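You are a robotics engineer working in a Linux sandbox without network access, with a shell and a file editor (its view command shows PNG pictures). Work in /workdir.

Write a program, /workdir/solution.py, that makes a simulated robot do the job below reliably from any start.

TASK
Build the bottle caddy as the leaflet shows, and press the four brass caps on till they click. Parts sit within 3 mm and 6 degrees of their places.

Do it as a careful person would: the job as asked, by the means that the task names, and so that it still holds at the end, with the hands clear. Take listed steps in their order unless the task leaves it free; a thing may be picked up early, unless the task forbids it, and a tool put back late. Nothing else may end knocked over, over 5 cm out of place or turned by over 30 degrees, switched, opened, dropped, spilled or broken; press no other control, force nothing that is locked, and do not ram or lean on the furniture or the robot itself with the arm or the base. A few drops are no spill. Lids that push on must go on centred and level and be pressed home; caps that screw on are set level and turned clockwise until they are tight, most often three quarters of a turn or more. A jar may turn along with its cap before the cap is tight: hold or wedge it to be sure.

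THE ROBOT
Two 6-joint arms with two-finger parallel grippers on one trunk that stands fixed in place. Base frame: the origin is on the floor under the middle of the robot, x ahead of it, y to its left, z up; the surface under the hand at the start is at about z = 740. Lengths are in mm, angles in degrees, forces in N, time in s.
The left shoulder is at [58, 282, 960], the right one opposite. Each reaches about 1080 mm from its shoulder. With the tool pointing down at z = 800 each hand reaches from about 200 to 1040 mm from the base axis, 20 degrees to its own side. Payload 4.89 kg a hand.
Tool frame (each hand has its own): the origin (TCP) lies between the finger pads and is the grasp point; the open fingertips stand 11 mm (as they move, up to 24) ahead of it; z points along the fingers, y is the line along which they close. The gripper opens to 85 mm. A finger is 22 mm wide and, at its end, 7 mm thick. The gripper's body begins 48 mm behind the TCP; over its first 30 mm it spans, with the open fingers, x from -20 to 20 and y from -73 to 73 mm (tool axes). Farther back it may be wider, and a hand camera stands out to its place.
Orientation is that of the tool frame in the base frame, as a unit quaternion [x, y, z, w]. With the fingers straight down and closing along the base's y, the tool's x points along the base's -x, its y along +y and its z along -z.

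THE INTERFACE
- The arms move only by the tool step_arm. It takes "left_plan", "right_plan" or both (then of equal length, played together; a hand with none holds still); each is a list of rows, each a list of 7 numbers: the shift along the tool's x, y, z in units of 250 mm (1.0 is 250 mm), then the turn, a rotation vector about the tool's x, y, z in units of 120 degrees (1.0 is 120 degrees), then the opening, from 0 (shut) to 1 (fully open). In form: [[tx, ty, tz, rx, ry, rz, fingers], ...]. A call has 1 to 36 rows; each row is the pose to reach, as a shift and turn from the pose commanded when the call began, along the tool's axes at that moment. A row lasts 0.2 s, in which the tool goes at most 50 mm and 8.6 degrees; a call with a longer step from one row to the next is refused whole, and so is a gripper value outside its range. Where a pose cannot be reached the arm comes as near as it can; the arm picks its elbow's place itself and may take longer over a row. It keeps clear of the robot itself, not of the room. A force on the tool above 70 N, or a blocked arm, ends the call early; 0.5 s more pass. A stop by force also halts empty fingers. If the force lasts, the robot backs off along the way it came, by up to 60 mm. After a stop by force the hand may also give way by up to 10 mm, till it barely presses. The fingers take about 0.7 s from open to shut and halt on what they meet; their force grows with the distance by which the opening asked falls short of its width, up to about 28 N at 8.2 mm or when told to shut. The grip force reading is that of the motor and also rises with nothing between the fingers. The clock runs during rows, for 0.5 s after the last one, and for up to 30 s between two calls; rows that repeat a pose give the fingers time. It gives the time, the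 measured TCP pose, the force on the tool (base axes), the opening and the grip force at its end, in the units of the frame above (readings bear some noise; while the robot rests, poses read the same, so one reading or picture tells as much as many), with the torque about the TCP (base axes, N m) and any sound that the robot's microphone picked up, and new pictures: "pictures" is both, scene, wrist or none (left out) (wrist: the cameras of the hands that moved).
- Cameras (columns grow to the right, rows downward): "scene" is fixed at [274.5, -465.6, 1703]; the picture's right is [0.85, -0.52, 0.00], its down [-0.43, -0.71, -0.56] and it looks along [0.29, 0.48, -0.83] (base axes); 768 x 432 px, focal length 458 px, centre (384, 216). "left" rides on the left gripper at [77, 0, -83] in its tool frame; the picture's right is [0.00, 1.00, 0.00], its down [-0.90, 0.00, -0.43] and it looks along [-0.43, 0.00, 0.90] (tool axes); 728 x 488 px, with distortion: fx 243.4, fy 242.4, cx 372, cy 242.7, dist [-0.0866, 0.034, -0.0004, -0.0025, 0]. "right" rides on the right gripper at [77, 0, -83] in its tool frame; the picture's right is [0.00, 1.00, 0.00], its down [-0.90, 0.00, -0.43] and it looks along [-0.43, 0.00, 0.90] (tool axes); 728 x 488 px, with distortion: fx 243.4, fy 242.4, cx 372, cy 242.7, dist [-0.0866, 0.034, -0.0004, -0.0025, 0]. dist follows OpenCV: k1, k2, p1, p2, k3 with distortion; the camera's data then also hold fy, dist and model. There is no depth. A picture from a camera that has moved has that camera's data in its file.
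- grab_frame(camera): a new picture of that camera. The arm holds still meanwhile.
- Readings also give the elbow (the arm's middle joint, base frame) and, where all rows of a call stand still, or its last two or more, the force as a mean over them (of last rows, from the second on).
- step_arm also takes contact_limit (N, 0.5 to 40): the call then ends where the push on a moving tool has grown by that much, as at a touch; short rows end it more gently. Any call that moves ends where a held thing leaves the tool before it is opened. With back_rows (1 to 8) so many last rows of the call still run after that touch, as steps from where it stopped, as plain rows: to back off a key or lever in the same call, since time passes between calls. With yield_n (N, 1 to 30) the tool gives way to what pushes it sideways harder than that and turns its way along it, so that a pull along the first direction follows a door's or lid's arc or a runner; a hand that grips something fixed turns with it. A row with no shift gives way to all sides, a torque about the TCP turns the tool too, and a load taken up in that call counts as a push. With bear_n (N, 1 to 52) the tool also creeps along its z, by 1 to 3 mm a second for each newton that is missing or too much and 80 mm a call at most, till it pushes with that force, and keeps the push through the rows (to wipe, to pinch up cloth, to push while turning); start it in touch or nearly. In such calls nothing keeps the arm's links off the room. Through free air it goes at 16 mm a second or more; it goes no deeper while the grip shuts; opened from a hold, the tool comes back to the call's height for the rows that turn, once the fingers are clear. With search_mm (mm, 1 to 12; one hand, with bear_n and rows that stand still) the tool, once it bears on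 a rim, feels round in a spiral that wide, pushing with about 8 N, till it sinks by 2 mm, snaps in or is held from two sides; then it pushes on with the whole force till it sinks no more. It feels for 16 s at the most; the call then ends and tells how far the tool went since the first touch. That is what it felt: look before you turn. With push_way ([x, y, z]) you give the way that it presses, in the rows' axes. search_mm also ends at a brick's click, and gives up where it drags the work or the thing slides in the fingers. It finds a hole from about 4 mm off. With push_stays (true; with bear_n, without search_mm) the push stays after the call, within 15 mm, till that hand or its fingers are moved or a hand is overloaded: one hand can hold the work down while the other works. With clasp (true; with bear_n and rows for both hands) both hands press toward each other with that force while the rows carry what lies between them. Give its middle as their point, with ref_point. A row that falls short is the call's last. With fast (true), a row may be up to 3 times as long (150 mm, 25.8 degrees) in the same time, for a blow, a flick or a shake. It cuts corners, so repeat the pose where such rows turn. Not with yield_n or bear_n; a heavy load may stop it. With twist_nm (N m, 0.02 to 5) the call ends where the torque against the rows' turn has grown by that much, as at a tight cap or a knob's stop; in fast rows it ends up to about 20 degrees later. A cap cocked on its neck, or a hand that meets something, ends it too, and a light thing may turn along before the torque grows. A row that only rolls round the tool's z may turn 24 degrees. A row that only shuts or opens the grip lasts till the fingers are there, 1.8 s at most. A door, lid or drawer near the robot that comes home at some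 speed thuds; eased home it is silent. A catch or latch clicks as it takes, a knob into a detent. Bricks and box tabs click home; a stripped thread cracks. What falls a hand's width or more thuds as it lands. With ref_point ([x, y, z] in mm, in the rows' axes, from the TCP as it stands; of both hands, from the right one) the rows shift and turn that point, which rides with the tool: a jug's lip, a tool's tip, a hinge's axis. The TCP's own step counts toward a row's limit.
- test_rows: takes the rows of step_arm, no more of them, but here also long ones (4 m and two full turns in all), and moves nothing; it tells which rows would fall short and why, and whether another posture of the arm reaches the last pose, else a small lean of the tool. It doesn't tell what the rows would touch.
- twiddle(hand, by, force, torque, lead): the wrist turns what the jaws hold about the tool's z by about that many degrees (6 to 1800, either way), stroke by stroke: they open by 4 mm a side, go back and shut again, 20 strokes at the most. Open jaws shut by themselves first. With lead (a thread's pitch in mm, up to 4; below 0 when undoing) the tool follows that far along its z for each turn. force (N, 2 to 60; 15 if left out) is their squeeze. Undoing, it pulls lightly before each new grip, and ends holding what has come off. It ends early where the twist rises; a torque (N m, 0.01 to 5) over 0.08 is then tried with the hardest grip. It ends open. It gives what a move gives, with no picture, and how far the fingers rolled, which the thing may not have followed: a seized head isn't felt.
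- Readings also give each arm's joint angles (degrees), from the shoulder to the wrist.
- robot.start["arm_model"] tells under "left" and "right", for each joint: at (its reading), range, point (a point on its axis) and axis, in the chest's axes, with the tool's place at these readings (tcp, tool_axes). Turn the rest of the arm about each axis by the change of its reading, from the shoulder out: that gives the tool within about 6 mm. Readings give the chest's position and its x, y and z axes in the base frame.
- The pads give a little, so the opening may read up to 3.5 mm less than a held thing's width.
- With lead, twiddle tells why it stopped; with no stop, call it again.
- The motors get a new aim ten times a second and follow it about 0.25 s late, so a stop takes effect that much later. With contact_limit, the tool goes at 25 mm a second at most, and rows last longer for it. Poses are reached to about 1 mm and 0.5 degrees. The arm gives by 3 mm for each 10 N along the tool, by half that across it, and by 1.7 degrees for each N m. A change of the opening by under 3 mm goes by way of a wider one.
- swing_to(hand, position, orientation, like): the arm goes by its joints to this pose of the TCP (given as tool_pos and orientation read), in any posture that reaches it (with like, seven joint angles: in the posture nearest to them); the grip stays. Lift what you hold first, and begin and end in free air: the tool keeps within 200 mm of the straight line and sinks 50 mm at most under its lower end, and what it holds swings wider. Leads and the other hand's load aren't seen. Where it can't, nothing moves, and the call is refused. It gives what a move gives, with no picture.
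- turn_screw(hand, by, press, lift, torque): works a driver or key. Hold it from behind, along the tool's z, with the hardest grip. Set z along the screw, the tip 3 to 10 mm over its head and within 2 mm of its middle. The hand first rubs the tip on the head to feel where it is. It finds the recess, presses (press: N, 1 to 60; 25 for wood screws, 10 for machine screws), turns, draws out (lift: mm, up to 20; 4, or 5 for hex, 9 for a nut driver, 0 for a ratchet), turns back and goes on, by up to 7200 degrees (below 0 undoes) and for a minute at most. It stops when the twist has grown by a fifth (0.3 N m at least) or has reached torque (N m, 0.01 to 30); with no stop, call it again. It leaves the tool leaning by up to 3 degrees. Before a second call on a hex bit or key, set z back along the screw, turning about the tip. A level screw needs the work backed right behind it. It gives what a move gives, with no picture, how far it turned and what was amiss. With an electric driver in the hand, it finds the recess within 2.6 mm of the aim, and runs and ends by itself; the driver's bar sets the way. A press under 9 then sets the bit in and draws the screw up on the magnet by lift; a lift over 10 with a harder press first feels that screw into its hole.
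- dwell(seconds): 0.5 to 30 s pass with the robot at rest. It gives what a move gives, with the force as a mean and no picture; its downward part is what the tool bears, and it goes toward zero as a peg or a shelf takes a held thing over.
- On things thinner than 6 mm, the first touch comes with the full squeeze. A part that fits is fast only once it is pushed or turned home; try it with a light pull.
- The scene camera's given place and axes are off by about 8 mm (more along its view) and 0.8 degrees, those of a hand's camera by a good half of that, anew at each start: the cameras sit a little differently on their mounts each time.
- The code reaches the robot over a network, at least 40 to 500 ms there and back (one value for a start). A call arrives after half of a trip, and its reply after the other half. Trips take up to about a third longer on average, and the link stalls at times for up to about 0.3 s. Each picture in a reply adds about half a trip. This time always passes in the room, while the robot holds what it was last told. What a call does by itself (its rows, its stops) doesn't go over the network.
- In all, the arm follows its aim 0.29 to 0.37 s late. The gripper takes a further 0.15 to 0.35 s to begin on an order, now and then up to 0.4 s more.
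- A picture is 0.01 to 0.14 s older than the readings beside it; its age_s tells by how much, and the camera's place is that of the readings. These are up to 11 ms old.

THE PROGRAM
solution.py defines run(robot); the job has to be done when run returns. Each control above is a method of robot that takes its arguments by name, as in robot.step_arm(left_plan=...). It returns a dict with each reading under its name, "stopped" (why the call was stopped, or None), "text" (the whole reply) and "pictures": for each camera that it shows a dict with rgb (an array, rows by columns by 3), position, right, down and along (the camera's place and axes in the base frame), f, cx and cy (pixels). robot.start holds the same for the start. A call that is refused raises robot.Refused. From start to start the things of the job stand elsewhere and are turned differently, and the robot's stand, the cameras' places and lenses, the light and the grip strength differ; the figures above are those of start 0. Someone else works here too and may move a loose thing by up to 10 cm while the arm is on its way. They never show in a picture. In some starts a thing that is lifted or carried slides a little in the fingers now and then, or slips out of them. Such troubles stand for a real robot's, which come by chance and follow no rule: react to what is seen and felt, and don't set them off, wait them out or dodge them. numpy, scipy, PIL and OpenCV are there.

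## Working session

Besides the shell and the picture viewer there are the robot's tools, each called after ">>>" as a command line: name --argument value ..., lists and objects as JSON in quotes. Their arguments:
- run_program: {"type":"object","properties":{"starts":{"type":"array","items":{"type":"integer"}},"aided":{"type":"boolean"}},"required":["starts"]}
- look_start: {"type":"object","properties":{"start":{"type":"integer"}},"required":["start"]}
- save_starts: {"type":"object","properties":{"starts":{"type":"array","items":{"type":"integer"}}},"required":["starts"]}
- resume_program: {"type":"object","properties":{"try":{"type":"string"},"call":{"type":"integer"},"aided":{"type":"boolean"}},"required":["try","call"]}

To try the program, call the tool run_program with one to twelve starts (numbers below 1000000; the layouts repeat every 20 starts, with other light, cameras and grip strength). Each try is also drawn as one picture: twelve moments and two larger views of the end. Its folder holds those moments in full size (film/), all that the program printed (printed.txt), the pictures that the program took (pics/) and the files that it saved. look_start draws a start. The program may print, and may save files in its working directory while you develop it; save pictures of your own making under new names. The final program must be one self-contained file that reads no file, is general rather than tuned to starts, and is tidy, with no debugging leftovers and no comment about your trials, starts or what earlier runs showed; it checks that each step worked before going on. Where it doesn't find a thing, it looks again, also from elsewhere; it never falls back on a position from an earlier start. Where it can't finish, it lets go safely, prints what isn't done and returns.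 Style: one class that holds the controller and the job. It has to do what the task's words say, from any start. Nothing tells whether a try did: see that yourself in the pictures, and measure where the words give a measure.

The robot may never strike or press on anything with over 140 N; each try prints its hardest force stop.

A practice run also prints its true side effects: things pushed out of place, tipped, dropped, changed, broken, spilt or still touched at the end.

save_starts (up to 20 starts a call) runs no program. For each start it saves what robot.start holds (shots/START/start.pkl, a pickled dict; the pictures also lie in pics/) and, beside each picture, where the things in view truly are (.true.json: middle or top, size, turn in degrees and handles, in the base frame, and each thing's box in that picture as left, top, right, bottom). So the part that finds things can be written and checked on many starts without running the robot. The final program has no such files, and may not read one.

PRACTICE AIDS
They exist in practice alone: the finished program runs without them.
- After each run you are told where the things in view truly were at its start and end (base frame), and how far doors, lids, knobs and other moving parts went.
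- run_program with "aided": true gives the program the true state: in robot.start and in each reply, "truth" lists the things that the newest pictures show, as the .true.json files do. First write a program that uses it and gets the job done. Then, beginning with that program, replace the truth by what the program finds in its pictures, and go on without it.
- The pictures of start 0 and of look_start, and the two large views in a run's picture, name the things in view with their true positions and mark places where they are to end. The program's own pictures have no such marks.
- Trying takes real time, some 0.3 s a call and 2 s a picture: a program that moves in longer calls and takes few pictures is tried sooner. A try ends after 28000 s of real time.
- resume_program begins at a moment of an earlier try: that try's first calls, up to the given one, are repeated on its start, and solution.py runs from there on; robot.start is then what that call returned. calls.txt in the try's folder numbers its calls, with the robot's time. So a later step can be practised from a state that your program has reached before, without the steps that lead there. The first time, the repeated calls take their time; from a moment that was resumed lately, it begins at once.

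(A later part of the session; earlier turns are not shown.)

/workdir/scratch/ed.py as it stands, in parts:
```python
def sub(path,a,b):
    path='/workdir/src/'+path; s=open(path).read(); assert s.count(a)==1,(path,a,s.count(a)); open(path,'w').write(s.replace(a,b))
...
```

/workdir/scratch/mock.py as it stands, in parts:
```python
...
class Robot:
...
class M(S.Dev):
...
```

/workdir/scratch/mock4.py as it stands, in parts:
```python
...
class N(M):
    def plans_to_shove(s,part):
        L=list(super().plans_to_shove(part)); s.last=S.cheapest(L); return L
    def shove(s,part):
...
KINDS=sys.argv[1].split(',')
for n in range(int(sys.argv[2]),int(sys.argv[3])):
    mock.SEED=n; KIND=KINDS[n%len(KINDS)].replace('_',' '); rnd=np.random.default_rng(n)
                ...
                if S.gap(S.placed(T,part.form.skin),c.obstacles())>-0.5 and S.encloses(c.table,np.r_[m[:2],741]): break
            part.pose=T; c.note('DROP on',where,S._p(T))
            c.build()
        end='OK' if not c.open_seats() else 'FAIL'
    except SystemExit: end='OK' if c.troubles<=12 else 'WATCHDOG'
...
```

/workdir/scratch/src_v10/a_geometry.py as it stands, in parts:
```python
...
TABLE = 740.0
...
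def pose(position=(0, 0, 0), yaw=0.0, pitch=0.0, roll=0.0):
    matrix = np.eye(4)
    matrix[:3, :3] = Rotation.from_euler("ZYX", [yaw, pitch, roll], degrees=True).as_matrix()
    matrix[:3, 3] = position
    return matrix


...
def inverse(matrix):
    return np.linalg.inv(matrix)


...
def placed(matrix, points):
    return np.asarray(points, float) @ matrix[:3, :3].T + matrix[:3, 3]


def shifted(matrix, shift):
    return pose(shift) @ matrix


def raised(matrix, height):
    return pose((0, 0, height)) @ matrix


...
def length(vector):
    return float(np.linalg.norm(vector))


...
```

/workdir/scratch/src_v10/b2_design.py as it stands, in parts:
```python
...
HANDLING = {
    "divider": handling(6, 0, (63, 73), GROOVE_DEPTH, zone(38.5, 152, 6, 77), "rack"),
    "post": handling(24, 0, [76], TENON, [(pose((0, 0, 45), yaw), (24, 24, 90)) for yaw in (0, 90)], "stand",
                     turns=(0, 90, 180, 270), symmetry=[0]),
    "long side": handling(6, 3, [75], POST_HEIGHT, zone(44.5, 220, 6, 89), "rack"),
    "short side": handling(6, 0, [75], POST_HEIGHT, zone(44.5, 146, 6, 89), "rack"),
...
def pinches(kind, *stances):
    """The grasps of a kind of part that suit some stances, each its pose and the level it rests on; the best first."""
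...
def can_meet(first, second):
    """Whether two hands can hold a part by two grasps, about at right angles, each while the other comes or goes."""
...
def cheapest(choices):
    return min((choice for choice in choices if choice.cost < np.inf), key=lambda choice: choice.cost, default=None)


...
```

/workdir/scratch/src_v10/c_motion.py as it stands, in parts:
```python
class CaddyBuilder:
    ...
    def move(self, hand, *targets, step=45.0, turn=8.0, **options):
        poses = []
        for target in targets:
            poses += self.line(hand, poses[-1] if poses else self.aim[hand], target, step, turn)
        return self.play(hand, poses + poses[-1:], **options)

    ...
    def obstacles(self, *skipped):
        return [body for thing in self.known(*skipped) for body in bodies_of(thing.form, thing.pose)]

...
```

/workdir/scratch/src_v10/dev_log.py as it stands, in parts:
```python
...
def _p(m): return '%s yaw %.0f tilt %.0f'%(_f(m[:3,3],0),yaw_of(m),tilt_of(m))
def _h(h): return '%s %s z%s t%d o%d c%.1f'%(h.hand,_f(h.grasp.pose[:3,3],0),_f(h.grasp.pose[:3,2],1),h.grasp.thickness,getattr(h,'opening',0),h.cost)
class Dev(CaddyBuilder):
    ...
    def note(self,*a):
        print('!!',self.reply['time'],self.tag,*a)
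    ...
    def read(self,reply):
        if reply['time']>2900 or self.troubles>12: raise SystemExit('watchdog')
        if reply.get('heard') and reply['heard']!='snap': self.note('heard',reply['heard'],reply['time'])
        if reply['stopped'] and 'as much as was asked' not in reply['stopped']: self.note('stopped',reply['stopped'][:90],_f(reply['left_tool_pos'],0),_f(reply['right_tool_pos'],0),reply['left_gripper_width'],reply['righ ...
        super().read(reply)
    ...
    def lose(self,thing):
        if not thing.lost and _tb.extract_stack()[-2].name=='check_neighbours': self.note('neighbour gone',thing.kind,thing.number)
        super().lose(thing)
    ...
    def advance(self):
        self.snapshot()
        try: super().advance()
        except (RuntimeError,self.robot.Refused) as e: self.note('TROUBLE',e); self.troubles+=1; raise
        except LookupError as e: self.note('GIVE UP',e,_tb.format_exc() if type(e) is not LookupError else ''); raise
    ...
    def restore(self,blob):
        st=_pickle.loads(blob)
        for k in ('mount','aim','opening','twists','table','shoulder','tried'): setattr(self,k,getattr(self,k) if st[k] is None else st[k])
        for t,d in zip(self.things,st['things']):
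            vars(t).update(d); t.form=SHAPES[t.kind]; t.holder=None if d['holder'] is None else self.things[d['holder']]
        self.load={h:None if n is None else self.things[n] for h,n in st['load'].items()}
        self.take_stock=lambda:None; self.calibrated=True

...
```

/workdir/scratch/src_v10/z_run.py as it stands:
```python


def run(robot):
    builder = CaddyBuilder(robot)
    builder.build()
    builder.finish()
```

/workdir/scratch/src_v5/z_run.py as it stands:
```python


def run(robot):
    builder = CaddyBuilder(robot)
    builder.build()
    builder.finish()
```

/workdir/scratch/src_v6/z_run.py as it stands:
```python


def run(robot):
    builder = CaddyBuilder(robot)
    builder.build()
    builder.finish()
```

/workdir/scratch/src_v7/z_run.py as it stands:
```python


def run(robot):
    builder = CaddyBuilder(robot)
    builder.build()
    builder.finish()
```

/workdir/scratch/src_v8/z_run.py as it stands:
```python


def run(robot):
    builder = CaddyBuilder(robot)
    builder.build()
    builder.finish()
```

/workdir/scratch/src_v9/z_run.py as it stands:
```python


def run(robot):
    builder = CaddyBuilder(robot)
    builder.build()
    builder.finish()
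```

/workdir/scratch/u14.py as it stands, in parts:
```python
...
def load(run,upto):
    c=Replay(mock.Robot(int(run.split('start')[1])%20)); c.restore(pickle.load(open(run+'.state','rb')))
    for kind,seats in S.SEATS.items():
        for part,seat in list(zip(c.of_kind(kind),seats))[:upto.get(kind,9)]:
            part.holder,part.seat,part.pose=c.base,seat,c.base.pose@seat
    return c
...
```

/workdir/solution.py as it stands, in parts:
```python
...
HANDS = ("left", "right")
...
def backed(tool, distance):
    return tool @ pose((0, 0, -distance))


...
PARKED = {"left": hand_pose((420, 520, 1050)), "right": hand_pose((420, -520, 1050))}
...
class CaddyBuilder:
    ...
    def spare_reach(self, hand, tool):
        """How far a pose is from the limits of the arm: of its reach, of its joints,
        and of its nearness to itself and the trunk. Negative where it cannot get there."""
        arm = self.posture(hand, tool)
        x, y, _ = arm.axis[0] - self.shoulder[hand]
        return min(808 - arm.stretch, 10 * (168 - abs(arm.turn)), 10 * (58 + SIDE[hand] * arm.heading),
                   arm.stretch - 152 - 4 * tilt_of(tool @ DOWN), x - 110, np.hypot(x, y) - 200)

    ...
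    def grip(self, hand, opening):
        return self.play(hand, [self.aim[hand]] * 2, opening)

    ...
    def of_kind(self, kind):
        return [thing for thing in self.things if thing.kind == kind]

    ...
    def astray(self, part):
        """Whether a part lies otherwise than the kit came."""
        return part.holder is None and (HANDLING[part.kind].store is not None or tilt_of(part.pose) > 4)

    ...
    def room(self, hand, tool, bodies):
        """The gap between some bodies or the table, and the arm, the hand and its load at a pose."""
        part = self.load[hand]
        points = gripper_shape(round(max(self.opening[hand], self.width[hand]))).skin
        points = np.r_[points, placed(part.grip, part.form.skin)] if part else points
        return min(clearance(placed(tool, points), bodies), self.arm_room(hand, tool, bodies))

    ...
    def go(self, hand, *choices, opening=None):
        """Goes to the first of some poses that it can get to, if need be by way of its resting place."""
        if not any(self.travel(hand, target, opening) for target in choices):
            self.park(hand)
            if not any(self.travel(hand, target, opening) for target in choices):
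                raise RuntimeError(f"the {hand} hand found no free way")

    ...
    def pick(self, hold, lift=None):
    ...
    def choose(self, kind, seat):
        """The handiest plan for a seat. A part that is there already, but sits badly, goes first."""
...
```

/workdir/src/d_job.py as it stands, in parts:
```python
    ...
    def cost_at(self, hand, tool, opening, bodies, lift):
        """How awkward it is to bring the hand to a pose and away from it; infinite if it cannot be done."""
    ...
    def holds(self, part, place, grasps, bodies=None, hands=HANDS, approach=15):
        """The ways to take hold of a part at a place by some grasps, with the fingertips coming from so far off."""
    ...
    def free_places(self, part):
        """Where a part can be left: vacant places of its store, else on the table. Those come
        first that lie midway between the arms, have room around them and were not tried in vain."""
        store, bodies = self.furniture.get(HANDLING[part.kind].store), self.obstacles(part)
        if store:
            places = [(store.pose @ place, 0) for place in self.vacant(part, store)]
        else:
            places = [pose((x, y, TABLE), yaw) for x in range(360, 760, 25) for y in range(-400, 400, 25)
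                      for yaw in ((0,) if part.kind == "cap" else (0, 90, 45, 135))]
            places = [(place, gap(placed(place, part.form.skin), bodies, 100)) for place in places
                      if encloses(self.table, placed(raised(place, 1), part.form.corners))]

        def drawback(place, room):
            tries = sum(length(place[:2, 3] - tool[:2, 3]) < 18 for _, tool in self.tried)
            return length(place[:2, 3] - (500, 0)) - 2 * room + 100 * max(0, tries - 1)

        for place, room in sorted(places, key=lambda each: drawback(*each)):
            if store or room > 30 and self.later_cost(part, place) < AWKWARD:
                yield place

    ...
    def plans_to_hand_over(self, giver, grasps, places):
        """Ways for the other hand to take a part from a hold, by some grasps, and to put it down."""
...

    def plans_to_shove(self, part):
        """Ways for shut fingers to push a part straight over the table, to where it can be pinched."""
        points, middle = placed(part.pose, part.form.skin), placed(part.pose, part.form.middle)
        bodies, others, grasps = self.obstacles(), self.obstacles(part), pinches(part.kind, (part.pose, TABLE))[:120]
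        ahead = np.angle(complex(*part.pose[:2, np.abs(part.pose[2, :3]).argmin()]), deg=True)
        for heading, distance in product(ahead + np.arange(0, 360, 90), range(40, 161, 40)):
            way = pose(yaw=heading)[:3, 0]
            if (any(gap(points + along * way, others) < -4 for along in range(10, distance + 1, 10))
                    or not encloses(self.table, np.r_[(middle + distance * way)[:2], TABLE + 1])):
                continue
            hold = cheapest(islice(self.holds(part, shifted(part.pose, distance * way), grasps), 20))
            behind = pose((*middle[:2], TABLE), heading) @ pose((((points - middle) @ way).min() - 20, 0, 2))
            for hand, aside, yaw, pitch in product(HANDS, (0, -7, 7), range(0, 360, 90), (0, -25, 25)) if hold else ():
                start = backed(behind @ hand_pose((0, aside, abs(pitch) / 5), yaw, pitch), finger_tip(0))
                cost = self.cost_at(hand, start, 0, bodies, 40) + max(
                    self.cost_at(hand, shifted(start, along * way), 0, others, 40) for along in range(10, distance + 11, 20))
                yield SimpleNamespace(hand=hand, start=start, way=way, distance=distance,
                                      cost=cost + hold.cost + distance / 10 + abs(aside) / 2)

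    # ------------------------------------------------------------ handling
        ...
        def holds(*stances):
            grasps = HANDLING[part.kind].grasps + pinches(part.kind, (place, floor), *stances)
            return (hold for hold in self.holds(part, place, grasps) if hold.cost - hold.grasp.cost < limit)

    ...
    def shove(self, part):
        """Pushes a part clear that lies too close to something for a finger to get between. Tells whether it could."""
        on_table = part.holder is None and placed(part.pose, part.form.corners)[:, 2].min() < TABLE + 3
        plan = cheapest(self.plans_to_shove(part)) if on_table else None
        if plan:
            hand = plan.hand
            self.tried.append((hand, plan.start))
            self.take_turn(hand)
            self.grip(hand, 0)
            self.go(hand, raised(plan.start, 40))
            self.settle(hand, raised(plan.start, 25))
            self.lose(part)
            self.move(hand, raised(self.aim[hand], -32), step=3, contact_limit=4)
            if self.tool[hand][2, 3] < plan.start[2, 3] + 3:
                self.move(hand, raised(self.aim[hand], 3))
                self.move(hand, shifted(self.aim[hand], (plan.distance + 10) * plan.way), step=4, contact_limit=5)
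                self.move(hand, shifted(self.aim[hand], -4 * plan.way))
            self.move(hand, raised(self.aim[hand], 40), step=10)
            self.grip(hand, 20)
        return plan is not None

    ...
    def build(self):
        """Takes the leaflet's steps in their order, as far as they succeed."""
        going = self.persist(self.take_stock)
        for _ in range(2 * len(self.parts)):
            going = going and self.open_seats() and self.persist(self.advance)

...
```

```bash
cd /workdir/scratch && export OMP_NUM_THREADS=1 && python3 - <<'E'
from ed import *
sub(J,'''    def plans_to_shove(self, part):
        """Ways for shut fingers to push a part straight over the table, to where it can be pinched."""
        points, middle = placed(part.pose, part.form.skin), placed(part.pose, part.form.middle)
        bodies, others, grasps = self.obstacles(), self.obstacles(part), pinches(part.kind, (part.pose, TABLE))[:120]
''','''    def plans_to_shove(self, part, floor):
        """Ways for shut fingers to push a part straight over the level it lies on, to where it can be pinched."""
        points, middle = placed(part.pose, part.form.skin), placed(part.pose, part.form.middle)
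        bodies, others, grasps = self.obstacles(), self.obstacles(part), pinches(part.kind, (part.pose, floor))[:120]
''')
sub(J,"behind = pose((*middle[:2], TABLE), heading)","behind = pose((*middle[:2], floor), heading)")
sub(J,'''        on_table = part.holder is None and placed(part.pose, part.form.corners)[:, 2].min() < TABLE + 3
        plan = cheapest(self.plans_to_shove(part)) if on_table else None
''','''        lowest = placed(part.pose, part.form.corners)[:, 2].min()
        floors = [level for level in (TABLE, self.base.pose[2, 3]) if part.holder is None and abs(lowest - level) < 3]
        plan = cheapest(plan for floor in floors for plan in self.plans_to_shove(part, floor))
''')
sub(J,'''                self.move(hand, raised(self.aim[hand], 3))
                self.move(hand, shifted(self.aim[hand], (plan.distance''','''                self.move(hand, raised(self.aim[hand], max(3, plan.start[2, 3] - self.aim[hand][2, 3])))
                self.move(hand, shifted(self.aim[hand], (plan.distance''')
E
sed -i 's/def plans_to_shove(s,part):/def plans_to_shove(s,part,f):/; s/super().plans_to_shove(part)/super().plans_to_shove(part,f)/; s/for n in range(int(sys.argv\[2\]),int(sys.argv\[3\])):/for n in eval(sys.argv[2]):/' mock4.py mock2.py
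sed -i "s/S._p(T))$/S._p(T),'rel',S._p(S.inverse(c.base.pose)@T@S.pose(part.form.middle)),'dir',S._f((S.inverse(c.base.pose)@T)[:2,2]),k)/" mock4.py
cd .. && sh build.sh dev_log.py && cd scratch
(timeout 150 python3 mock4.py divider,post '[23,29,31,33,43]' > o0.txt 2>&1 & timeout 100 python3 -X faulthandler -c "
import faulthandler,sys; faulthandler.dump_traceback_later(60); sys.argv=['x','long_rail,short_rail,cap','[111]']; exec(open('mock4.py').read().replace('out=io.StringIO()','out=open(\"o2.txt\",\"w\",1)'))" > o1.txt 2>&1; wait); cat o0.txt o1.txt | grep -v -i 'warn\|nanmedian' | cut -c1-200; grep '!!' o2.txt | cut -c1-200
```

```text
Timeout (0:01:00)!
Thread 0x00007faf798a8780 (most recent call first):
  File "/workdir/solution.py", line 322 in gap
  File "/workdir/solution.py", line 747 in <genexpr>
  File "/workdir/solution.py", line 747 in can_meet
  File "/workdir/solution.py", line 1678 in <genexpr>
  File "/workdir/solution.py", line 1678 in plans_to_hand_over
  File "/workdir/solution.py", line 1701 in <genexpr>
  File "/workdir/solution.py", line 761 in <genexpr>
  File "/workdir/solution.py", line 761 in cheapest
  File "/workdir/solution.py", line 1701 in plan_relay
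  File "/workdir/solution.py", line 2217 in plan_relay
  File "/workdir/solution.py", line 1962 in relay
  File "/workdir/solution.py", line 2253 in relay
  File "/workdir/solution.py", line 2002 in recover
  File "/workdir/solution.py", line 2095 in advance
  File "/workdir/solution.py", line 2260 in advance
  File "/workdir/solution.py", line 2104 in persist
  File "/workdir/solution.py", line 2117 in build
  File "<string>", line 38 in <module>
  File "<string>", line 2 in <module>
!! 91.5 cal DROP on table [750 -243 756] yaw 0 tilt 180 rel [237 149 -12] yaw 0 tilt 180 dir [0.0 -0.0] 11
!! 91.5 cal relay long rail early limit inf 27s NO PLAN
!! 116.2 cal SHOVE long rail True 11s
!! 116.2 cal relay long rail early limit inf 29s NO PLAN
!! 135.6 cal SHOVE long rail True 9s
```

```bash
cd /workdir/scratch && export OMP_NUM_THREADS=1 && cat > u21.py <<'E'
import sys
src=open('mock4.py').read().replace("            c.build()\n","            HOOK(c,part)\n")
def HOOK(c,part):
    P=lambda *a: print(*a,file=sys.stderr)
    part.lost=False; P(part.kind,S._p(part.pose),'rel',(S.inverse(c.base.pose)@part.pose@S.pose(part.form.middle))[:3,3],(S.inverse(c.base.pose)@part.pose)[:3,2])
    t=time.time(); places=list(S.islice(c.free_places(part),24)); P('places',len(places),time.time()-t)
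    floor=S.placed(part.pose,part.form.corners)[:,2].min()
    G=S.HANDLING[part.kind].grasps+S.pinches(part.kind,(part.pose,floor)); H=list(S.islice(c.holds(part,part.pose,G),60)); P('grasps',len(G),'givers',len(H),time.time()-t)
    for h in H[:60:6]: P('  ',S._h(h),[S.can_meet(h.grasp,g) for g in S.HANDLING[part.kind].grasps],len(list(S.islice(c.plans_to_hand_over(h,S.HANDLING[part.kind].grasps,places),1))))
    t=time.time(); L=[p for p in c.plans_to_shove(part,floor) if p.cost<1e9]; P('shoves',len(L),time.time()-t)
    for p in sorted(L,key=lambda p:p.cost)[:3]: P('  ',p.hand,p.way,p.distance,p.cost)
    raise SystemExit
exec(src)
E
(timeout 100 python3 u21.py divider,post '[23,29,31,33,43]' > o0.txt 2>&1 & timeout 100 python3 u21.py long_rail,short_rail,cap '[111]' > o1.txt 2>&1; wait); cat o0.txt o1.txt | grep -v -i 'warn\|nanmedian' | cut -c1-200
```

```text
post [621 172 772] yaw -101 tilt 90 rel [ 2.27 26.72 12.  ] [-0.38 -0.92  0.  ]
places 3 0.0005331039428710938
grasps 116 givers 0 1.8458096981048584
shoves 0 43.41266179084778
23 post OK 47s  on base [621 172 772] yaw -101 tilt 90 rel [2 27 12] yaw -112 tilt 90 dir [-0.4 -0.9] 4  []
post [535 -69 772] yaw -154 tilt 90 rel [-74.12 -47.32  12.  ] [-0.14  0.99  0.  ]
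places 1 0.00061798095703125
grasps 116 givers 0 2.6270272731781006
long rail [750 -243 756] yaw 0 tilt 180 rel [236.97 148.86 -12.  ] [ 0. -0. -1.]
places 0 2.5549652576446533
grasps 154 givers 60 4.279397487640381
   right [26 0 -7] z[-0.9 0.0 0.5] t24 o38 c31.0 [False, False] 0
   right [41 0 -10] z[-0.7 0.0 0.7] t24 o38 c22.4 [False, False] 0
   right [-12 0 -12] z[-0.5 0.0 0.9] t24 o38 c20.3 [False, False] 0
   right [-23 0 -9] z[0.0 0.0 1.0] t24 o38 c21.9 [False, False] 0
   right [64 0 -10] z[-0.7 0.0 0.7] t24 o38 c33.2 [False, False] 0
   right [-35 0 -12] z[-0.5 0.0 0.9] t24 o38 c22.1 [False, False] 0
   right [28 0 -11] z[-0.3 0.0 1.0] t24 o38 c22.4 [False, False] 0
   right [58 0 -12] z[-0.5 0.0 0.9] t24 o38 c23.3 [False, False] 0
   right [87 0 -10] z[-0.7 0.0 0.7] t24 o38 c23.2 [False, False] 0
   right [-51 0 -11] z[0.3 0.0 1.0] t24 o38 c24.2 [False, False] 0
shoves 54 11.624579191207886
   right [-0.19  0.98  0.  ] 40 28.41008202372693
   right [-0.19  0.98  0.  ] 40 28.56971373609009
   right [-0.19  0.98  0.  ] 40 28.585004272678013
111 long rail OK 18s  on table [750 -243 756] yaw 0 tilt 180 rel [237 149 -12] yaw 0 tilt 180 dir [0.0 -0.0] 11  []
```

```bash
cd /workdir/scratch && export OMP_NUM_THREADS=1 && python3 - <<'E'
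from ed import *
sub(J,'''            return length(place[:2, 3] - (500, 0)) - 2 * room + 100 * max(0, tries - 1)
''','''            return length(place[:2, 3] - (500, 0)) - 2 * room + 100 * max(0, tries - 1) + 1000 * (room <= 30)
''')
sub(J,"if store or room > 30 and self.later_cost","if store or room > 14 and self.later_cost")
sub(J,'''        """Ways for shut fingers to push a part straight over the level it lies on, to where it can be pinched."""''',
'''        """Ways for shut fingers to push a part straight over the level it lies on, to where
        it can be pinched: along its own axes and, on the base, also along those of the base."""''')
sub(J,'''        ahead = np.angle(complex(*part.pose[:2, np.abs(part.pose[2, :3]).argmin()]), deg=True)
        for heading, distance in product(ahead + np.arange(0, 360, 90), range(40, 161, 40)):
''','''        axes = [part.pose[:2, np.abs(part.pose[2, :3]).argmin()]] + [self.base.pose[:2, 0]] * int(floor > TABLE)
        headings = [np.angle(complex(*axis), deg=True) + turn for axis in axes for turn in range(0, 360, 90)]
        for heading, distance in product(headings, range(40, 161, 40)):
''')
sub(J,'''            behind = pose((*middle[:2], floor), heading) @ pose((((points - middle) @ way).min() - 20, 0, 2))
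''','''            rear = points[points @ way < (points @ way).min() + 4]
            rear = (rear.min(0) + rear.max(0)) / 2
            behind = pose((*rear[:2], floor), heading) @ pose((((points - rear) @ way).min() - 20, 0, 2))
''')
E
cd .. && sh build.sh dev_log.py && cd scratch
sed -i 's/floor=S.placed(part.pose,part.form.corners)\[:,2\].min()/floor=round(S.placed(part.pose,part.form.corners)[:,2].min())/' u21.py
(timeout 130 python3 u21.py divider,post '[23,29]' > o0.txt 2>&1 & timeout 130 python3 u21.py long_rail,short_rail,cap '[111]' > o1.txt 2>&1;timeout 110 python3 u21.py divider,post '[31,33,43]' >> o1.txt 2>&1; wait); cat o0.txt o1.txt | grep -v -i 'warn\|nanmedian' | cut -c1-200; sed -n '/^def gap/,/^def /p;/^def clearance/,/^def /p' ../src/a_geometry.py
```

```text
post [621 172 772] yaw -101 tilt 90 rel [ 2.27 26.72 12.  ] [-0.38 -0.92  0.  ]
places 3 0.0005445480346679688
grasps 116 givers 0 1.8598132133483887
shoves 16 83.2646553516388
   left [ 0.19 -0.98  0.  ] 160 54.877950980252855
   right [ 0.19 -0.98  0.  ] 160 54.90357499098948
   left [ 0.19 -0.98  0.  ] 120 55.532740712543436
23 post OK 87s  on base [621 172 772] yaw -101 tilt 90 rel [2 27 12] yaw -112 tilt 90 dir [-0.4 -0.9] 4  []
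post [535 -69 772] yaw -154 tilt 90 rel [-74.12 -47.32  12.  ] [-0.14  0.99  0.  ]
places 1 0.0005822181701660156
grasps 116 givers 0 2.4509105682373047
long rail [750 -243 756] yaw 0 tilt 180 rel [236.97 148.86 -12.  ] [ 0. -0. -1.]
places 14 2.4318466186523438
grasps 154 givers 60 4.038543462753296
   right [26 0 -7] z[-0.9 0.0 0.5] t24 o38 c31.0 [False, False] 0
   right [41 0 -10] z[-0.7 0.0 0.7] t24 o38 c22.4 [False, False] 0
   right [-12 0 -12] z[-0.5 0.0 0.9] t24 o38 c20.3 [False, False] 0
   right [-23 0 -9] z[0.0 0.0 1.0] t24 o38 c21.9 [False, False] 0
   right [64 0 -10] z[-0.7 0.0 0.7] t24 o38 c33.2 [False, False] 0
   right [-35 0 -12] z[-0.5 0.0 0.9] t24 o38 c22.1 [False, False] 0
   right [28 0 -11] z[-0.3 0.0 1.0] t24 o38 c22.4 [False, False] 0
   right [58 0 -12] z[-0.5 0.0 0.9] t24 o38 c23.3 [False, False] 0
   right [87 0 -10] z[-0.7 0.0 0.7] t24 o38 c23.2 [False, False] 0
   right [-51 0 -11] z[0.3 0.0 1.0] t24 o38 c24.2 [False, False] 0
shoves 54 10.218424558639526
   right [-0.19  0.98  0.  ] 40 28.4100820237269
   right [-0.19  0.98  0.  ] 40 28.56971373609009
   right [-0.19  0.98  0.  ] 40 28.585004272677956
111 long rail OK 16s  on table [750 -243 756] yaw 0 tilt 180 rel [237 149 -12] yaw 0 tilt 180 dir [0.0 -0.0] 11  []
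post [746 -14 772] yaw 63 tilt 90 rel [-78.21 -58.83  12.  ] [0.39 0.92 0.  ]
places 4 0.0005660057067871094
grasps 116 givers 0 1.7279536724090576
shoves 0 66.96077275276184
31 post OK 70s  on base [746 -14 772] yaw 63 tilt 90 rel [-78 -59 12] yaw -23 tilt 90 dir [0.4 0.9] 5  []
post [632 -26 772] yaw -91 tilt 90 rel [  8.72 -40.65  12.  ] [0.15 0.99 0.  ]
places 2 0.0005540847778320312
grasps 116 givers 0 2.5924458503723145
def gap(points, bodies, most=40.0):
    """The least distance from points to bodies, negative inside; no more than most."""
    low, high = points.min(0) - most, points.max(0) + most
    least = most
    for body in bodies:
        start, end = body.corners.min(0), body.corners.max(0)
        if (start < high).all() and (end > low).all():
            near = points[((points > start - most) & (points < end + most)).all(1)]
            if len(near):
                by_planes = (near @ body.planes[:, :3].T + body.planes[:, 3]).max(1)
                by_bounds = np.linalg.norm(np.maximum(0, np.maximum(start - near, near - end)), axis=1)
                least = min(least, np.where(by_bounds > 0, np.maximum(by_planes, by_bounds), by_planes).min())
    return least


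def clearance(points, bodies, most=40.0):
def clearance(points, bodies, most=40.0):
    """The gap between points and the table or some bodies."""
    return min(gap(points, bodies, most), points[:, 2].min() - TABLE)


def encloses(body, points):
```

```bash
cd /workdir/scratch && export OMP_NUM_THREADS=1 && python3 - <<'E'
from ed import *
sub(J,'''                cost = self.cost_at(hand, start, 0, bodies, 40) + max(
                    self.cost_at(hand, shifted(start, along * way), 0, others, 40) for along in range(10, distance + 11, 20))
                yield SimpleNamespace(hand=hand, start=start, way=way, distance=distance,
                                      cost=cost + hold.cost + distance / 10 + abs(aside) / 2)
''','''                cost, worst = self.cost_at(hand, start, 0, bodies, 40), 0
                for along in range(distance + 10, 0, -20):
                    if cost + worst < np.inf:
                        worst = max(worst, self.cost_at(hand, shifted(start, along * way), 0, others, 40))
                yield SimpleNamespace(hand=hand, start=start, way=way, distance=distance,
                                      cost=cost + worst + hold.cost + distance / 10 + abs(aside) / 2)
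''')
E
cd .. && sh build.sh dev_log.py && cd scratch
(timeout 170 python3 mock4.py divider,post '[23,29,43]' > o0.txt 2>&1 & timeout 60 python3 mock4.py long_rail,short_rail,cap '[111]' > o1.txt 2>&1;timeout 110 python3 mock4.py divider,post '[33]' >> o1.txt 2>&1; wait) & cat ../src/dev_drop.py; cat resume.py; wait; cat o0.txt o1.txt | grep -v -i 'warn\|nanmedian' | cut -c1-200
```

```text
class Drop(Dev):
    def sample_reach(self,rng):
        out=[]
        for k in range(130):
            hand=HANDS[k%2]
            p=np.array([rng.uniform(300,800),rng.uniform(-550,600),rng.uniform(770,1050)])
            if k%4<2: p[1]=SIDE[hand]*rng.uniform(-600,-100)
            tilt=rng.choice([0,20,45,45,65]); az=rng.uniform(-180,180)
            T=pose(p,az,tilt)@pose(yaw=rng.uniform(-180,180))@DOWN
            if self.spare_reach(hand,T)<0 and 58+SIDE[hand]*self.heading(hand,T)>0 and rng.random()<0.8: continue
            L=self.line(hand,self.aim[hand],T,400,50)
            rows=[[*map(float,s[:3]/250),*map(float,s[3:]/120),1.0] for s in (offset(self.aim[hand],x) for x in L)]
            try: r=self.robot.test_rows(**{hand+'_plan':rows})
            except self.robot.Refused as e: r={'text':'REFUSED '+str(e)}
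            out.append((hand,T,L,dict(self.aim),r))
        _pickle.dump(out,open('reach.pkl','wb'))
    def drop(self,kind,rng):
        seats=[s for s in SEATS[kind] if not any(t.seat is not None and t.kind==kind and length(t.seat[:3,3]-s[:3,3])<2 for t in self.things)]
        seat=seats[rng.integers(len(seats))]; self.tag='carry'
        plan=self.choose(kind,seat); hand,part=plan.hand,plan.part
        self.pick(plan)
        tool=raised(self.base.pose@seat@plan.turn,HANDLING[kind].entry+70)@inverse(part.grip)
        stops=next(filter(None,(self.route(hand,t) for t in sorted(self.beside(hand,tool,70),reverse=kind not in('post','divider'),key=lambda c:length(c[:2,3]-self.base.pose[:2,3])))))
        poses=[]
        for s in stops: poses+=self.line(hand,poses[-1] if poses else self.aim[hand],s,40)+[s]
        poses=poses[:30]; k=int(rng.uniform(0,0.9)*len(poses)); poses+=poses[-1:]*3
        steps=[offset(self.aim[hand],t) for t in poses]
        rows=[[*map(float,s[:3]/250),*map(float,s[3:]/120),0.0 if i<k else 0.7] for i,s in enumerate(steps) if length(s[3:])<170]
        part.grip=self.load[hand]=None; part.lost=True; a=part.pose[:3,3].copy()
        self.read(self.robot.step_arm(**{hand+'_plan':rows},pictures='none')); self.aim[hand]=self.tool[hand]; self.opening[hand]=60
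        mid=(a+self.tool[hand][:3,3])/2; mid[2]=770
        self.tag='drop'; self.note('DROPPED',kind,part.number,'row',k,'of',len(rows),'from',_f(a,0),'to',_f(self.tool[hand][:3,3],0),'views from',len(self.metas))
        self.move(hand,self.within_reach(hand,raised(self.aim[hand],60)))
        self.look_around(mid)
        seen={}
        for m in self.metas[-8:]:
            for t in m['truth'] or ():
                if _K(t)==kind and not any(o.kind==kind and not o.lost and length(placed(o.pose,o.form.skin.mean(0))-t['centre'])<12 for o in self.things): seen[tuple(np.round(t['centre'],-1))]=t
        for t in seen.values(): self.note('truth',t['centre'],t['yaw'],t['tilt'],t['foot_top_z'])
    def build(self):
        self.take_stock()
        seed=int(abs(self.base.pose[0,3])*100); rng=np.random.default_rng(seed)
        self.sample_reach(rng)
        stage=int(self.base.pose[0,3]*10)%3
        for kind in ('divider','post')[:stage]:
            for seat in SEATS[kind]: self.persist(kind,self.install,kind,seat)
        kinds=[['cap','short rail','post','divider'],['cap','long rail','post','short side'],['cap','long rail',rng.choice(['short side','long side','handle'])]][stage]
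        for kind in kinds:
            try: self.drop(kind,rng)
            except (RuntimeError,StopIteration) as e: self.note('failed',kind,e); self.empty_hands()
    def finish(self): pass
Dev=Drop
import sys,pickle,base64,zlib
run,t=sys.argv[1],float(sys.argv[2])
st=pickle.load(open(f'/workdir/runs/{run}/states.pkl','rb')); k=max(x for x in st if x<=t+0.05)
open('/workdir/solution.py','a').write('\nSTATE=%r\n'%base64.b64encode(zlib.compress(st[k])))
L=[l.split() for l in open(f'/workdir/runs/{run}/calls.txt') if l.split()[0].isdigit()]
print(k,[l for l in L if abs(float(l[1])-k)<1.2])
23 post OK 46s  on base [621 172 772] yaw -101 tilt 90 rel [2 27 12] yaw -112 tilt 90 dir [-0.4 -0.9] 4 nSR []
29 post OK 79s  on base [535 -69 772] yaw -154 tilt 90 rel [-74 -47 12] yaw -172 tilt 90 dir [-0.1 1.0] 2 nSH []
111 long rail OK 9s  on table [750 -243 756] yaw 0 tilt 180 rel [237 149 -12] yaw 0 tilt 180 dir [0.0 -0.0] 11 H []
33 post OK 67s  on base [632 -26 772] yaw -91 tilt 90 rel [9 -41 12] yaw -99 tilt 90 dir [0.2 1.0] 3 nSH []
```

```bash
cd /workdir && export OMP_NUM_THREADS=1 && cat > scratch/stage.py <<'E'

class Staged(Dev):
    staged=False
    def install(self,kind,seat):
        if kind=='post' and not self.staged:
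            self.staged=True; self.tag='stage'
            plan=self.choose(kind,seat); hand,part=plan.hold.hand,plan.hold.part
            self.pick(plan.hold)
            goals=[self.base.pose@pose(yaw=a)@pose((0,-45,20),8)@pose(roll=-42)@pose(yaw=b) for a in (0,180) for b in (0,90,180,270)]
            goal=max(goals,key=lambda g:min(self.spare_reach(hand,raised(g,h)@inverse(part.grip)) for h in (0,90))+min(0,self.room(hand,g@inverse(part.grip),self.obstacles(self.base))-3)*100)
            self.go(hand,raised(goal,90)@inverse(part.grip))
            self.move(hand,goal@inverse(part.grip),step=8,contact_limit=5)
            self.lose(part); self.grip(hand,40); self.move(hand,backed(self.aim[hand],70),step=20); self.note('STAGED')
            raise RuntimeError('staged')
        if kind=='post' and sum(p.seat is not None for p in self.of_kind('post'))>=1 and not any(self.astray(p) for p in self.parts): raise SystemExit
        super().install(kind,seat)
Dev=Staged
def HOOK(c):
    c.aim=dict(c.tool); c.opening={h:85 for h in HANDS}
    d=c.of_kind('divider')[1]; d.pose=d.pose@pose(yaw=180)
E
sh build.sh dev_log.py ../scratch/stage.py && python3 - <<'E'
import pickle,base64,zlib
open('/workdir/solution.py','a').write('\nSTATE=%r\n'%base64.b64encode(zlib.compress(pickle.load(open('/workdir/scratch/176.state','rb')))))
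E
cd scratch && cat > u22.py <<'E'
from mock import *
r=Robot(16)
c=M(r); c.restore(pickle.load(open('176.state','rb')))
for h in S.HANDS:
    r.T[h]=S.PARKED[h].copy(); r.r[h+'_tool_pos']=r.T[h][:3,3].copy(); r.r[h+'_orientation']=R.from_matrix(r.T[h][:3,:3]).as_quat()
c.read(dict(r.r)); S.HOOK(c)
try:
    while not c.staged: c.advance()
except RuntimeError as e: print('!!',e,c.aim['right'],c.aim['left'])
E
python3 u22.py | grep -A9 '!!' | grep -v '^  ' | cut -c1-200
```

```text
!! 0.0  relay divider early limit inf 2s right [0 0 63] z[0.0 0.0 -1.0] t6 o20 c1.3 to [610 195 750] yaw 180 tilt 0 c60.3 GIVER left [-38 -12 38] z[0.0 1.0 -0.0] t77 o85 c31.3
--
!! 50.8  in rack 
== INSTALL divider [-38 0 -6] t 50.8
--
!! 117.9 stage STAGED
!! 117.9 stage TROUBLE staged
!! staged [[ -0.15   0.73   0.66 485.55]
 [  0.99   0.11   0.1   -9.06]
 [ -0.     0.67  -0.74 888.04]
 [  0.     0.     0.     1.  ]] [[  -1.    0.    0.  420.]
 [   0.    1.    0.  520.]
 [   0.    0.   -1. 1050.]
 [   0.    0.    0.    1.]]
```

>>> resume_program --try "022_start176" --call 140 --aided false

```text
start 176: the program ran to its end; ended at 1207 s after 299 calls; force stops 0; side effects: none; picture: runs/023_start176/film.png
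truly, at the start (base frame, mm): caddy base middle [537.0, 5.0, 750.0], turned -89.0 degrees; corner post middle [520.0, -200.0, 811.0], turned 90.0 degrees; corner post middle [580.0, -200.0, 811.0], turned 90.0 degrees; corner post middle [640.0, -200.0, 811.0], turned 90.0 degrees; corner post middle [700.0, -200.0, 811.0], turned 90.0 degrees; slotted divider middle [610.0, 195.0, 789.0], turned 0.0 degrees; short side middle [610.0, 269.0, 794.0], turned 0.0 degrees; long side middle [610.0, 343.0, 794.0], turned 0.0 degrees; slotted divider middle [610.0, 232.0, 789.0], turned 0.0 degrees; short side middle [610.0, 306.0, 794.0], turned 0.0 degrees; long side middle [610.0, 380.0, 794.0], turned 0.0 degrees; handle board middle [610.0, 417.0, 850.0], turned 0.0 degrees; long rail middle [613.0, -380.0, 748.0], turned -4.0 degrees; short rail middle [599.0, -252.0, 748.0], turned 4.0 degrees; long rail middle [607.0, -445.0, 748.0], turned -8.0 degrees; short rail middle [581.0, -316.0, 748.0], turned -10.0 degrees
truly, at the end (base frame, mm): caddy base middle [537.0, 5.0, 750.0], turned -89.0 degrees; corner post middle [520.0, -200.0, 811.0], turned 90.0 degrees; corner post middle [579.0, -200.0, 811.0], turned 90.0 degrees; corner post middle [615.0, 123.0, 811.0], turned -179.0 degrees; corner post middle [700.0, -200.0, 811.0], turned 90.0 degrees; slotted divider middle [536.0, 43.0, 792.0], turned 1.0 degrees; short side middle [610.0, 269.0, 794.0], turned 0.0 degrees; long side middle [610.0, 343.0, 794.0], turned 0.0 degrees; slotted divider middle [538.0, -32.0, 792.0], turned 1.0 degrees; short side middle [610.0, 306.0, 794.0], turned 0.0 degrees; long side middle [610.0, 380.0, 794.0], turned 0.0 degrees; handle board middle [610.0, 417.0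, 850.0], turned 0.0 degrees; long rail middle [613.0, -380.0, 748.0], turned -4.0 degrees; short rail middle [599.0, -252.0, 748.0], turned 4.0 degrees; long rail middle [607.0, -445.0, 748.0], turned -8.0 degrees; short rail middle [581.0, -316.0, 748.0], turned -10.0 degrees
-0.6 -0.4 14.7 0.1 0.0 -0.0]   
    r 1195.4 3 [615.6 124.5 850.6] yaw 90.8 d [1.3 1.3 -1.5] F [-0.2 -0.1 -0.2] w 24.1 rel [-0.6 -0.4 14.7 0.1 0.0 -0.0]   
    r 1197.7 7 [614.3 123.3 845.5] yaw 90.8 d [-0.0 0.1 0.1] F [0.3 -0.7 -1.3] w 24.1 rel [0.7 0.8 9.6 0.1 0.0 -0.0]   4
    r 1199.3 4 [614.2 123.0 838.6] yaw 90.8 d [-0.1 -0.2 -0.2] F [1.6 -0.1 -0.2] w 24.1 rel [0.7 0.9 2.7 0.0 0.1 -0.0]   4
    r 1200.9 9 [614.3 123.1 835.9] yaw 90.8 d [-0.0 -0.1 5.8] F [0.2 0.4 0.2] w 24.1 rel [0.7 1.2 -0.0 0.3 0.0 -0.0] CONTACT  4
  INSERTED 10
    r 1203.4 6 [614.3 123.8 835.9] yaw 90.8 d [0.0 0.7 0.0] F [0.0 0.0 0.0] w 28.2    
    r 1205.0 2 [614.3 123.8 835.9] yaw 90.8 d [0.0 0.7 0.0] F [0.0 -0.4 0.1] w 38.1    
    r 1206.9 5 [614.4 124.3 904.8] yaw 90.8 d [0.1 1.6 -1.1] F [0.5 1.0 0.6] w 38.1    
  view 91 left
  measure base 1 d [-0.6 0.6 -0.0 -0.0 0.0 0.0] n 450 sup 0.87  
  measure post 13 d [0.1 0.2 -0.5 0.2 -0.2 -0.0] n 131 sup 0.79  vs seat [0.1 0.2 -0.5 0.2 -0.2 -0.0]
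!! WATCHDOG
============================================================================================================================================================================================================================================================================================================================================================================================================================================================================================================================================================================================================================================================================================================================================================================================================================================================================================================================================================================================================================================================================================================================================================================================================================================================================================================================================================================================================================================================================================================================================================
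```

```bash
cd /workdir && grep '!!\|== INSTALL' runs/023_start176/printed.txt | cut -c1-200
```

```text
!! 344.9  relay divider early limit inf 2s right [0 0 63] z[0.0 0.0 -1.0] t6 o20 c1.3 to [610 195 750] yaw 180 tilt 0 c60.3 GIVER left [-38 -12 38] z[0.0 1.0 -0.0] t77 o85 c31.3
!! 465.4  trace divider 5 views 8+8 [613 195 749] yaw -180 tilt 0 sup 0.93 n 722 23s 
!! 530.1  trace divider 5 views 16+8 [613 195 749] yaw -180 tilt 0 sup 0.86 n 774 21s 
!! 530.1  in rack 
== INSTALL divider [-38 0 -6] t 530.1
!! 648.5 stage STAGED
!! 648.5 stage TROUBLE staged
!! 694.2 stage trace post 12 views 33+8 [559 3 771] yaw -177 tilt 91 sup 0.83 n 616 43s 
!! 765.0 stage trace post 12 views 41+8 [559 1 770] yaw 103 tilt 90 sup 0.80 n 600 33s 
!! 765.0 stage relay post early limit inf 2s NO PLAN
!! 825.0 stage SHOVE post True 110s
!! 863.5 stage trace post 12 views 49+8 [685 31 751] yaw -167 tilt 69 sup 0.83 n 706 37s 
!! 934.4 stage trace post 12 views 57+8 [686 31 752] yaw 102 tilt 70 sup 0.80 n 767 38s 
!! 934.4 stage relay post early limit inf 1s right [-0 -17 44] z[0.0 0.9 -0.5] t24 o38 c34.3 to [581 -200 760] yaw 0 tilt 0 c37.2
!! 1054.1 stage trace post 12 views 69+8 [579 -200 759] yaw 90 tilt 0 sup 0.81 n 576 41s 
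!! 1125.7 stage trace post 12 views 77+8 [579 -200 759] yaw 90 tilt 0 sup 0.85 n 988 40s 
!! 1125.7 stage in stand 
== INSTALL post [117 -80 0] t 1125.7
!! WATCHDOG
```

View /workdir/runs/023_start176/film.png

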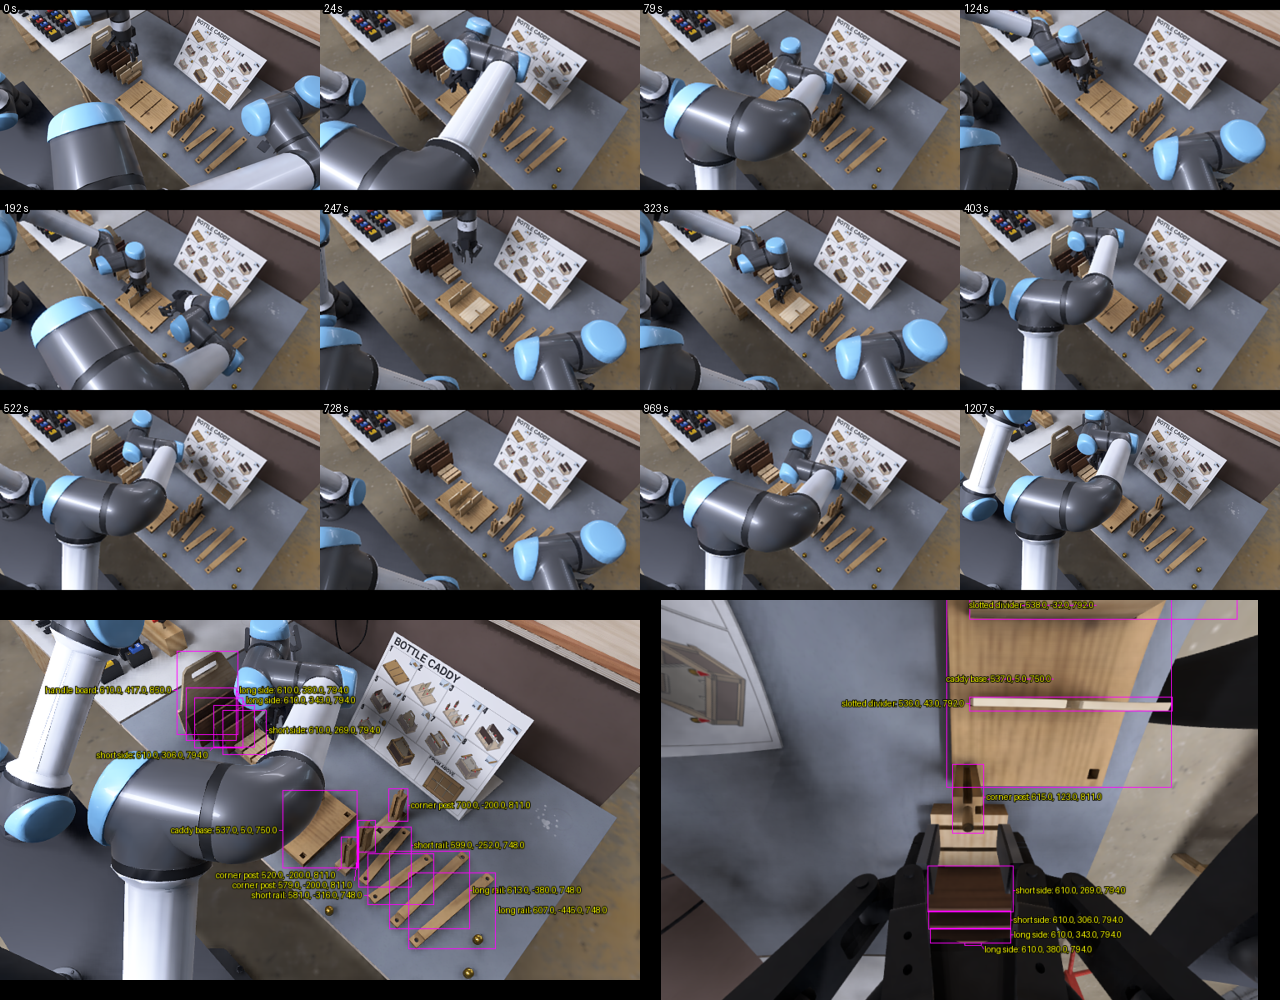

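```bash
cd /workdir && sh build.sh z_run.py && cp solution.py scratch/final_v11.py && cp -r src scratch/src_v11 && python3 - <<'E'
import ast,re
s=open('solution.py').read()
t=ast.parse(s)
names=[n.name for n in ast.walk(t) if isinstance(n,(ast.FunctionDef,ast.ClassDef))]
print([n for n in set(names) if len(re.findall(r'\b'+re.escape(n)+r'\b',s))<2], max(map(len,s.splitlines())), len(s.splitlines()),[n.name for n in ast.walk(t) if isinstance(n,ast.ClassDef)], 'STATE' in s, 'pickle' in s)
E
diff scratch/final_v10.py solution.py | grep '^>' | cut -c1-150
```

```text
['__init__'] 143 2139 ['CaddyBuilder'] False False
>     def tries(self, hand, tool):
>         """How often a hand has set out to grip or let go at a pose."""
>         return sum(other == hand and length(offset(before, tool)) < 8 for other, before in self.tried)
> 
>         return (self.posture(hand, tool).turn / 90) ** 2 + 20 / spare + 25 / room + 8 * self.tries(hand, tool)
>     def holds(self, part, place, grasps, bodies=None, hands=HANDS, approach=15):
>         """The ways to take hold of a part at a place by some grasps, with the fingertips coming from so far off."""
>             lift = depth_of(part.form, grasp.pose) + approach
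>             return length(place[:2, 3] - (500, 0)) - 2 * room + 100 * max(0, tries - 1) + 1000 * (room <= 30)
>             if store or room > 14 and self.later_cost(part, place) < AWKWARD:
>     def plans_to_hand_over(self, giver, grasps, places):
>         """Ways for the other hand to take a part from a hold, by some grasps, and to put it down."""
>                 holds = [*self.holds(part, meeting, [giver.grasp], bodies, [giver.hand], 70),
>                          *self.holds(part, meeting, [grasp], bodies, [taker], 70)]
>                 if len(holds) == 2 and all(self.tries(hold.hand, meeting @ hold.grasp.pose) < 2 for hold in holds):
>                         yield plan
>             plan = cheapest(islice((plan for giver in givers for plan in islice(self.plans_to_hand_over(giver, grasps, places), 3)), 15))
>     def plans_to_shove(self, part, floor):
>         """Ways for shut fingers to push a part straight over the level it lies on, to where
>         it can be pinched: along its own axes and, on the base, also along those of the base."""
>         bodies, others, grasps = self.obstacles(), self.obstacles(part), pinches(part.kind, (part.pose, floor))[:120]
>         axes = [part.pose[:2, np.abs(part.pose[2, :3]).argmin()]] + [self.base.pose[:2, 0]] * int(floor > TABLE)
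>         headings = [np.angle(complex(*axis), deg=True) + turn for axis in axes for turn in range(0, 360, 90)]
>         for heading, distance in product(headings, range(40, 161, 40)):
>             rear = points[points @ way < (points @ way).min() + 4]
>             rear = (rear.min(0) + rear.max(0)) / 2
>             behind = pose((*rear[:2], floor), heading) @ pose((((points - rear) @ way).min() - 20, 0, 2))
>                 cost, worst = self.cost_at(hand, start, 0, bodies, 40), 0
>                 for along in range(distance + 10, 0, -20):
>                     if cost + worst < np.inf:
>                         worst = max(worst, self.cost_at(hand, shifted(start, along * way), 0, others, 40))
>                                       cost=cost + worst + hold.cost + distance / 10 + abs(aside) / 2)
>         lowest = placed(part.pose, part.form.corners)[:, 2].min()
>         floors = [level for level in (TABLE, self.base.pose[2, 3]) if part.holder is None and abs(lowest - level) < 3]
>         plan = cheapest(plan for floor in floors for plan in self.plans_to_shove(part, floor))
>                 self.move(hand, raised(self.aim[hand], max(3, plan.start[2, 3] - self.aim[hand][2, 3])))
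```

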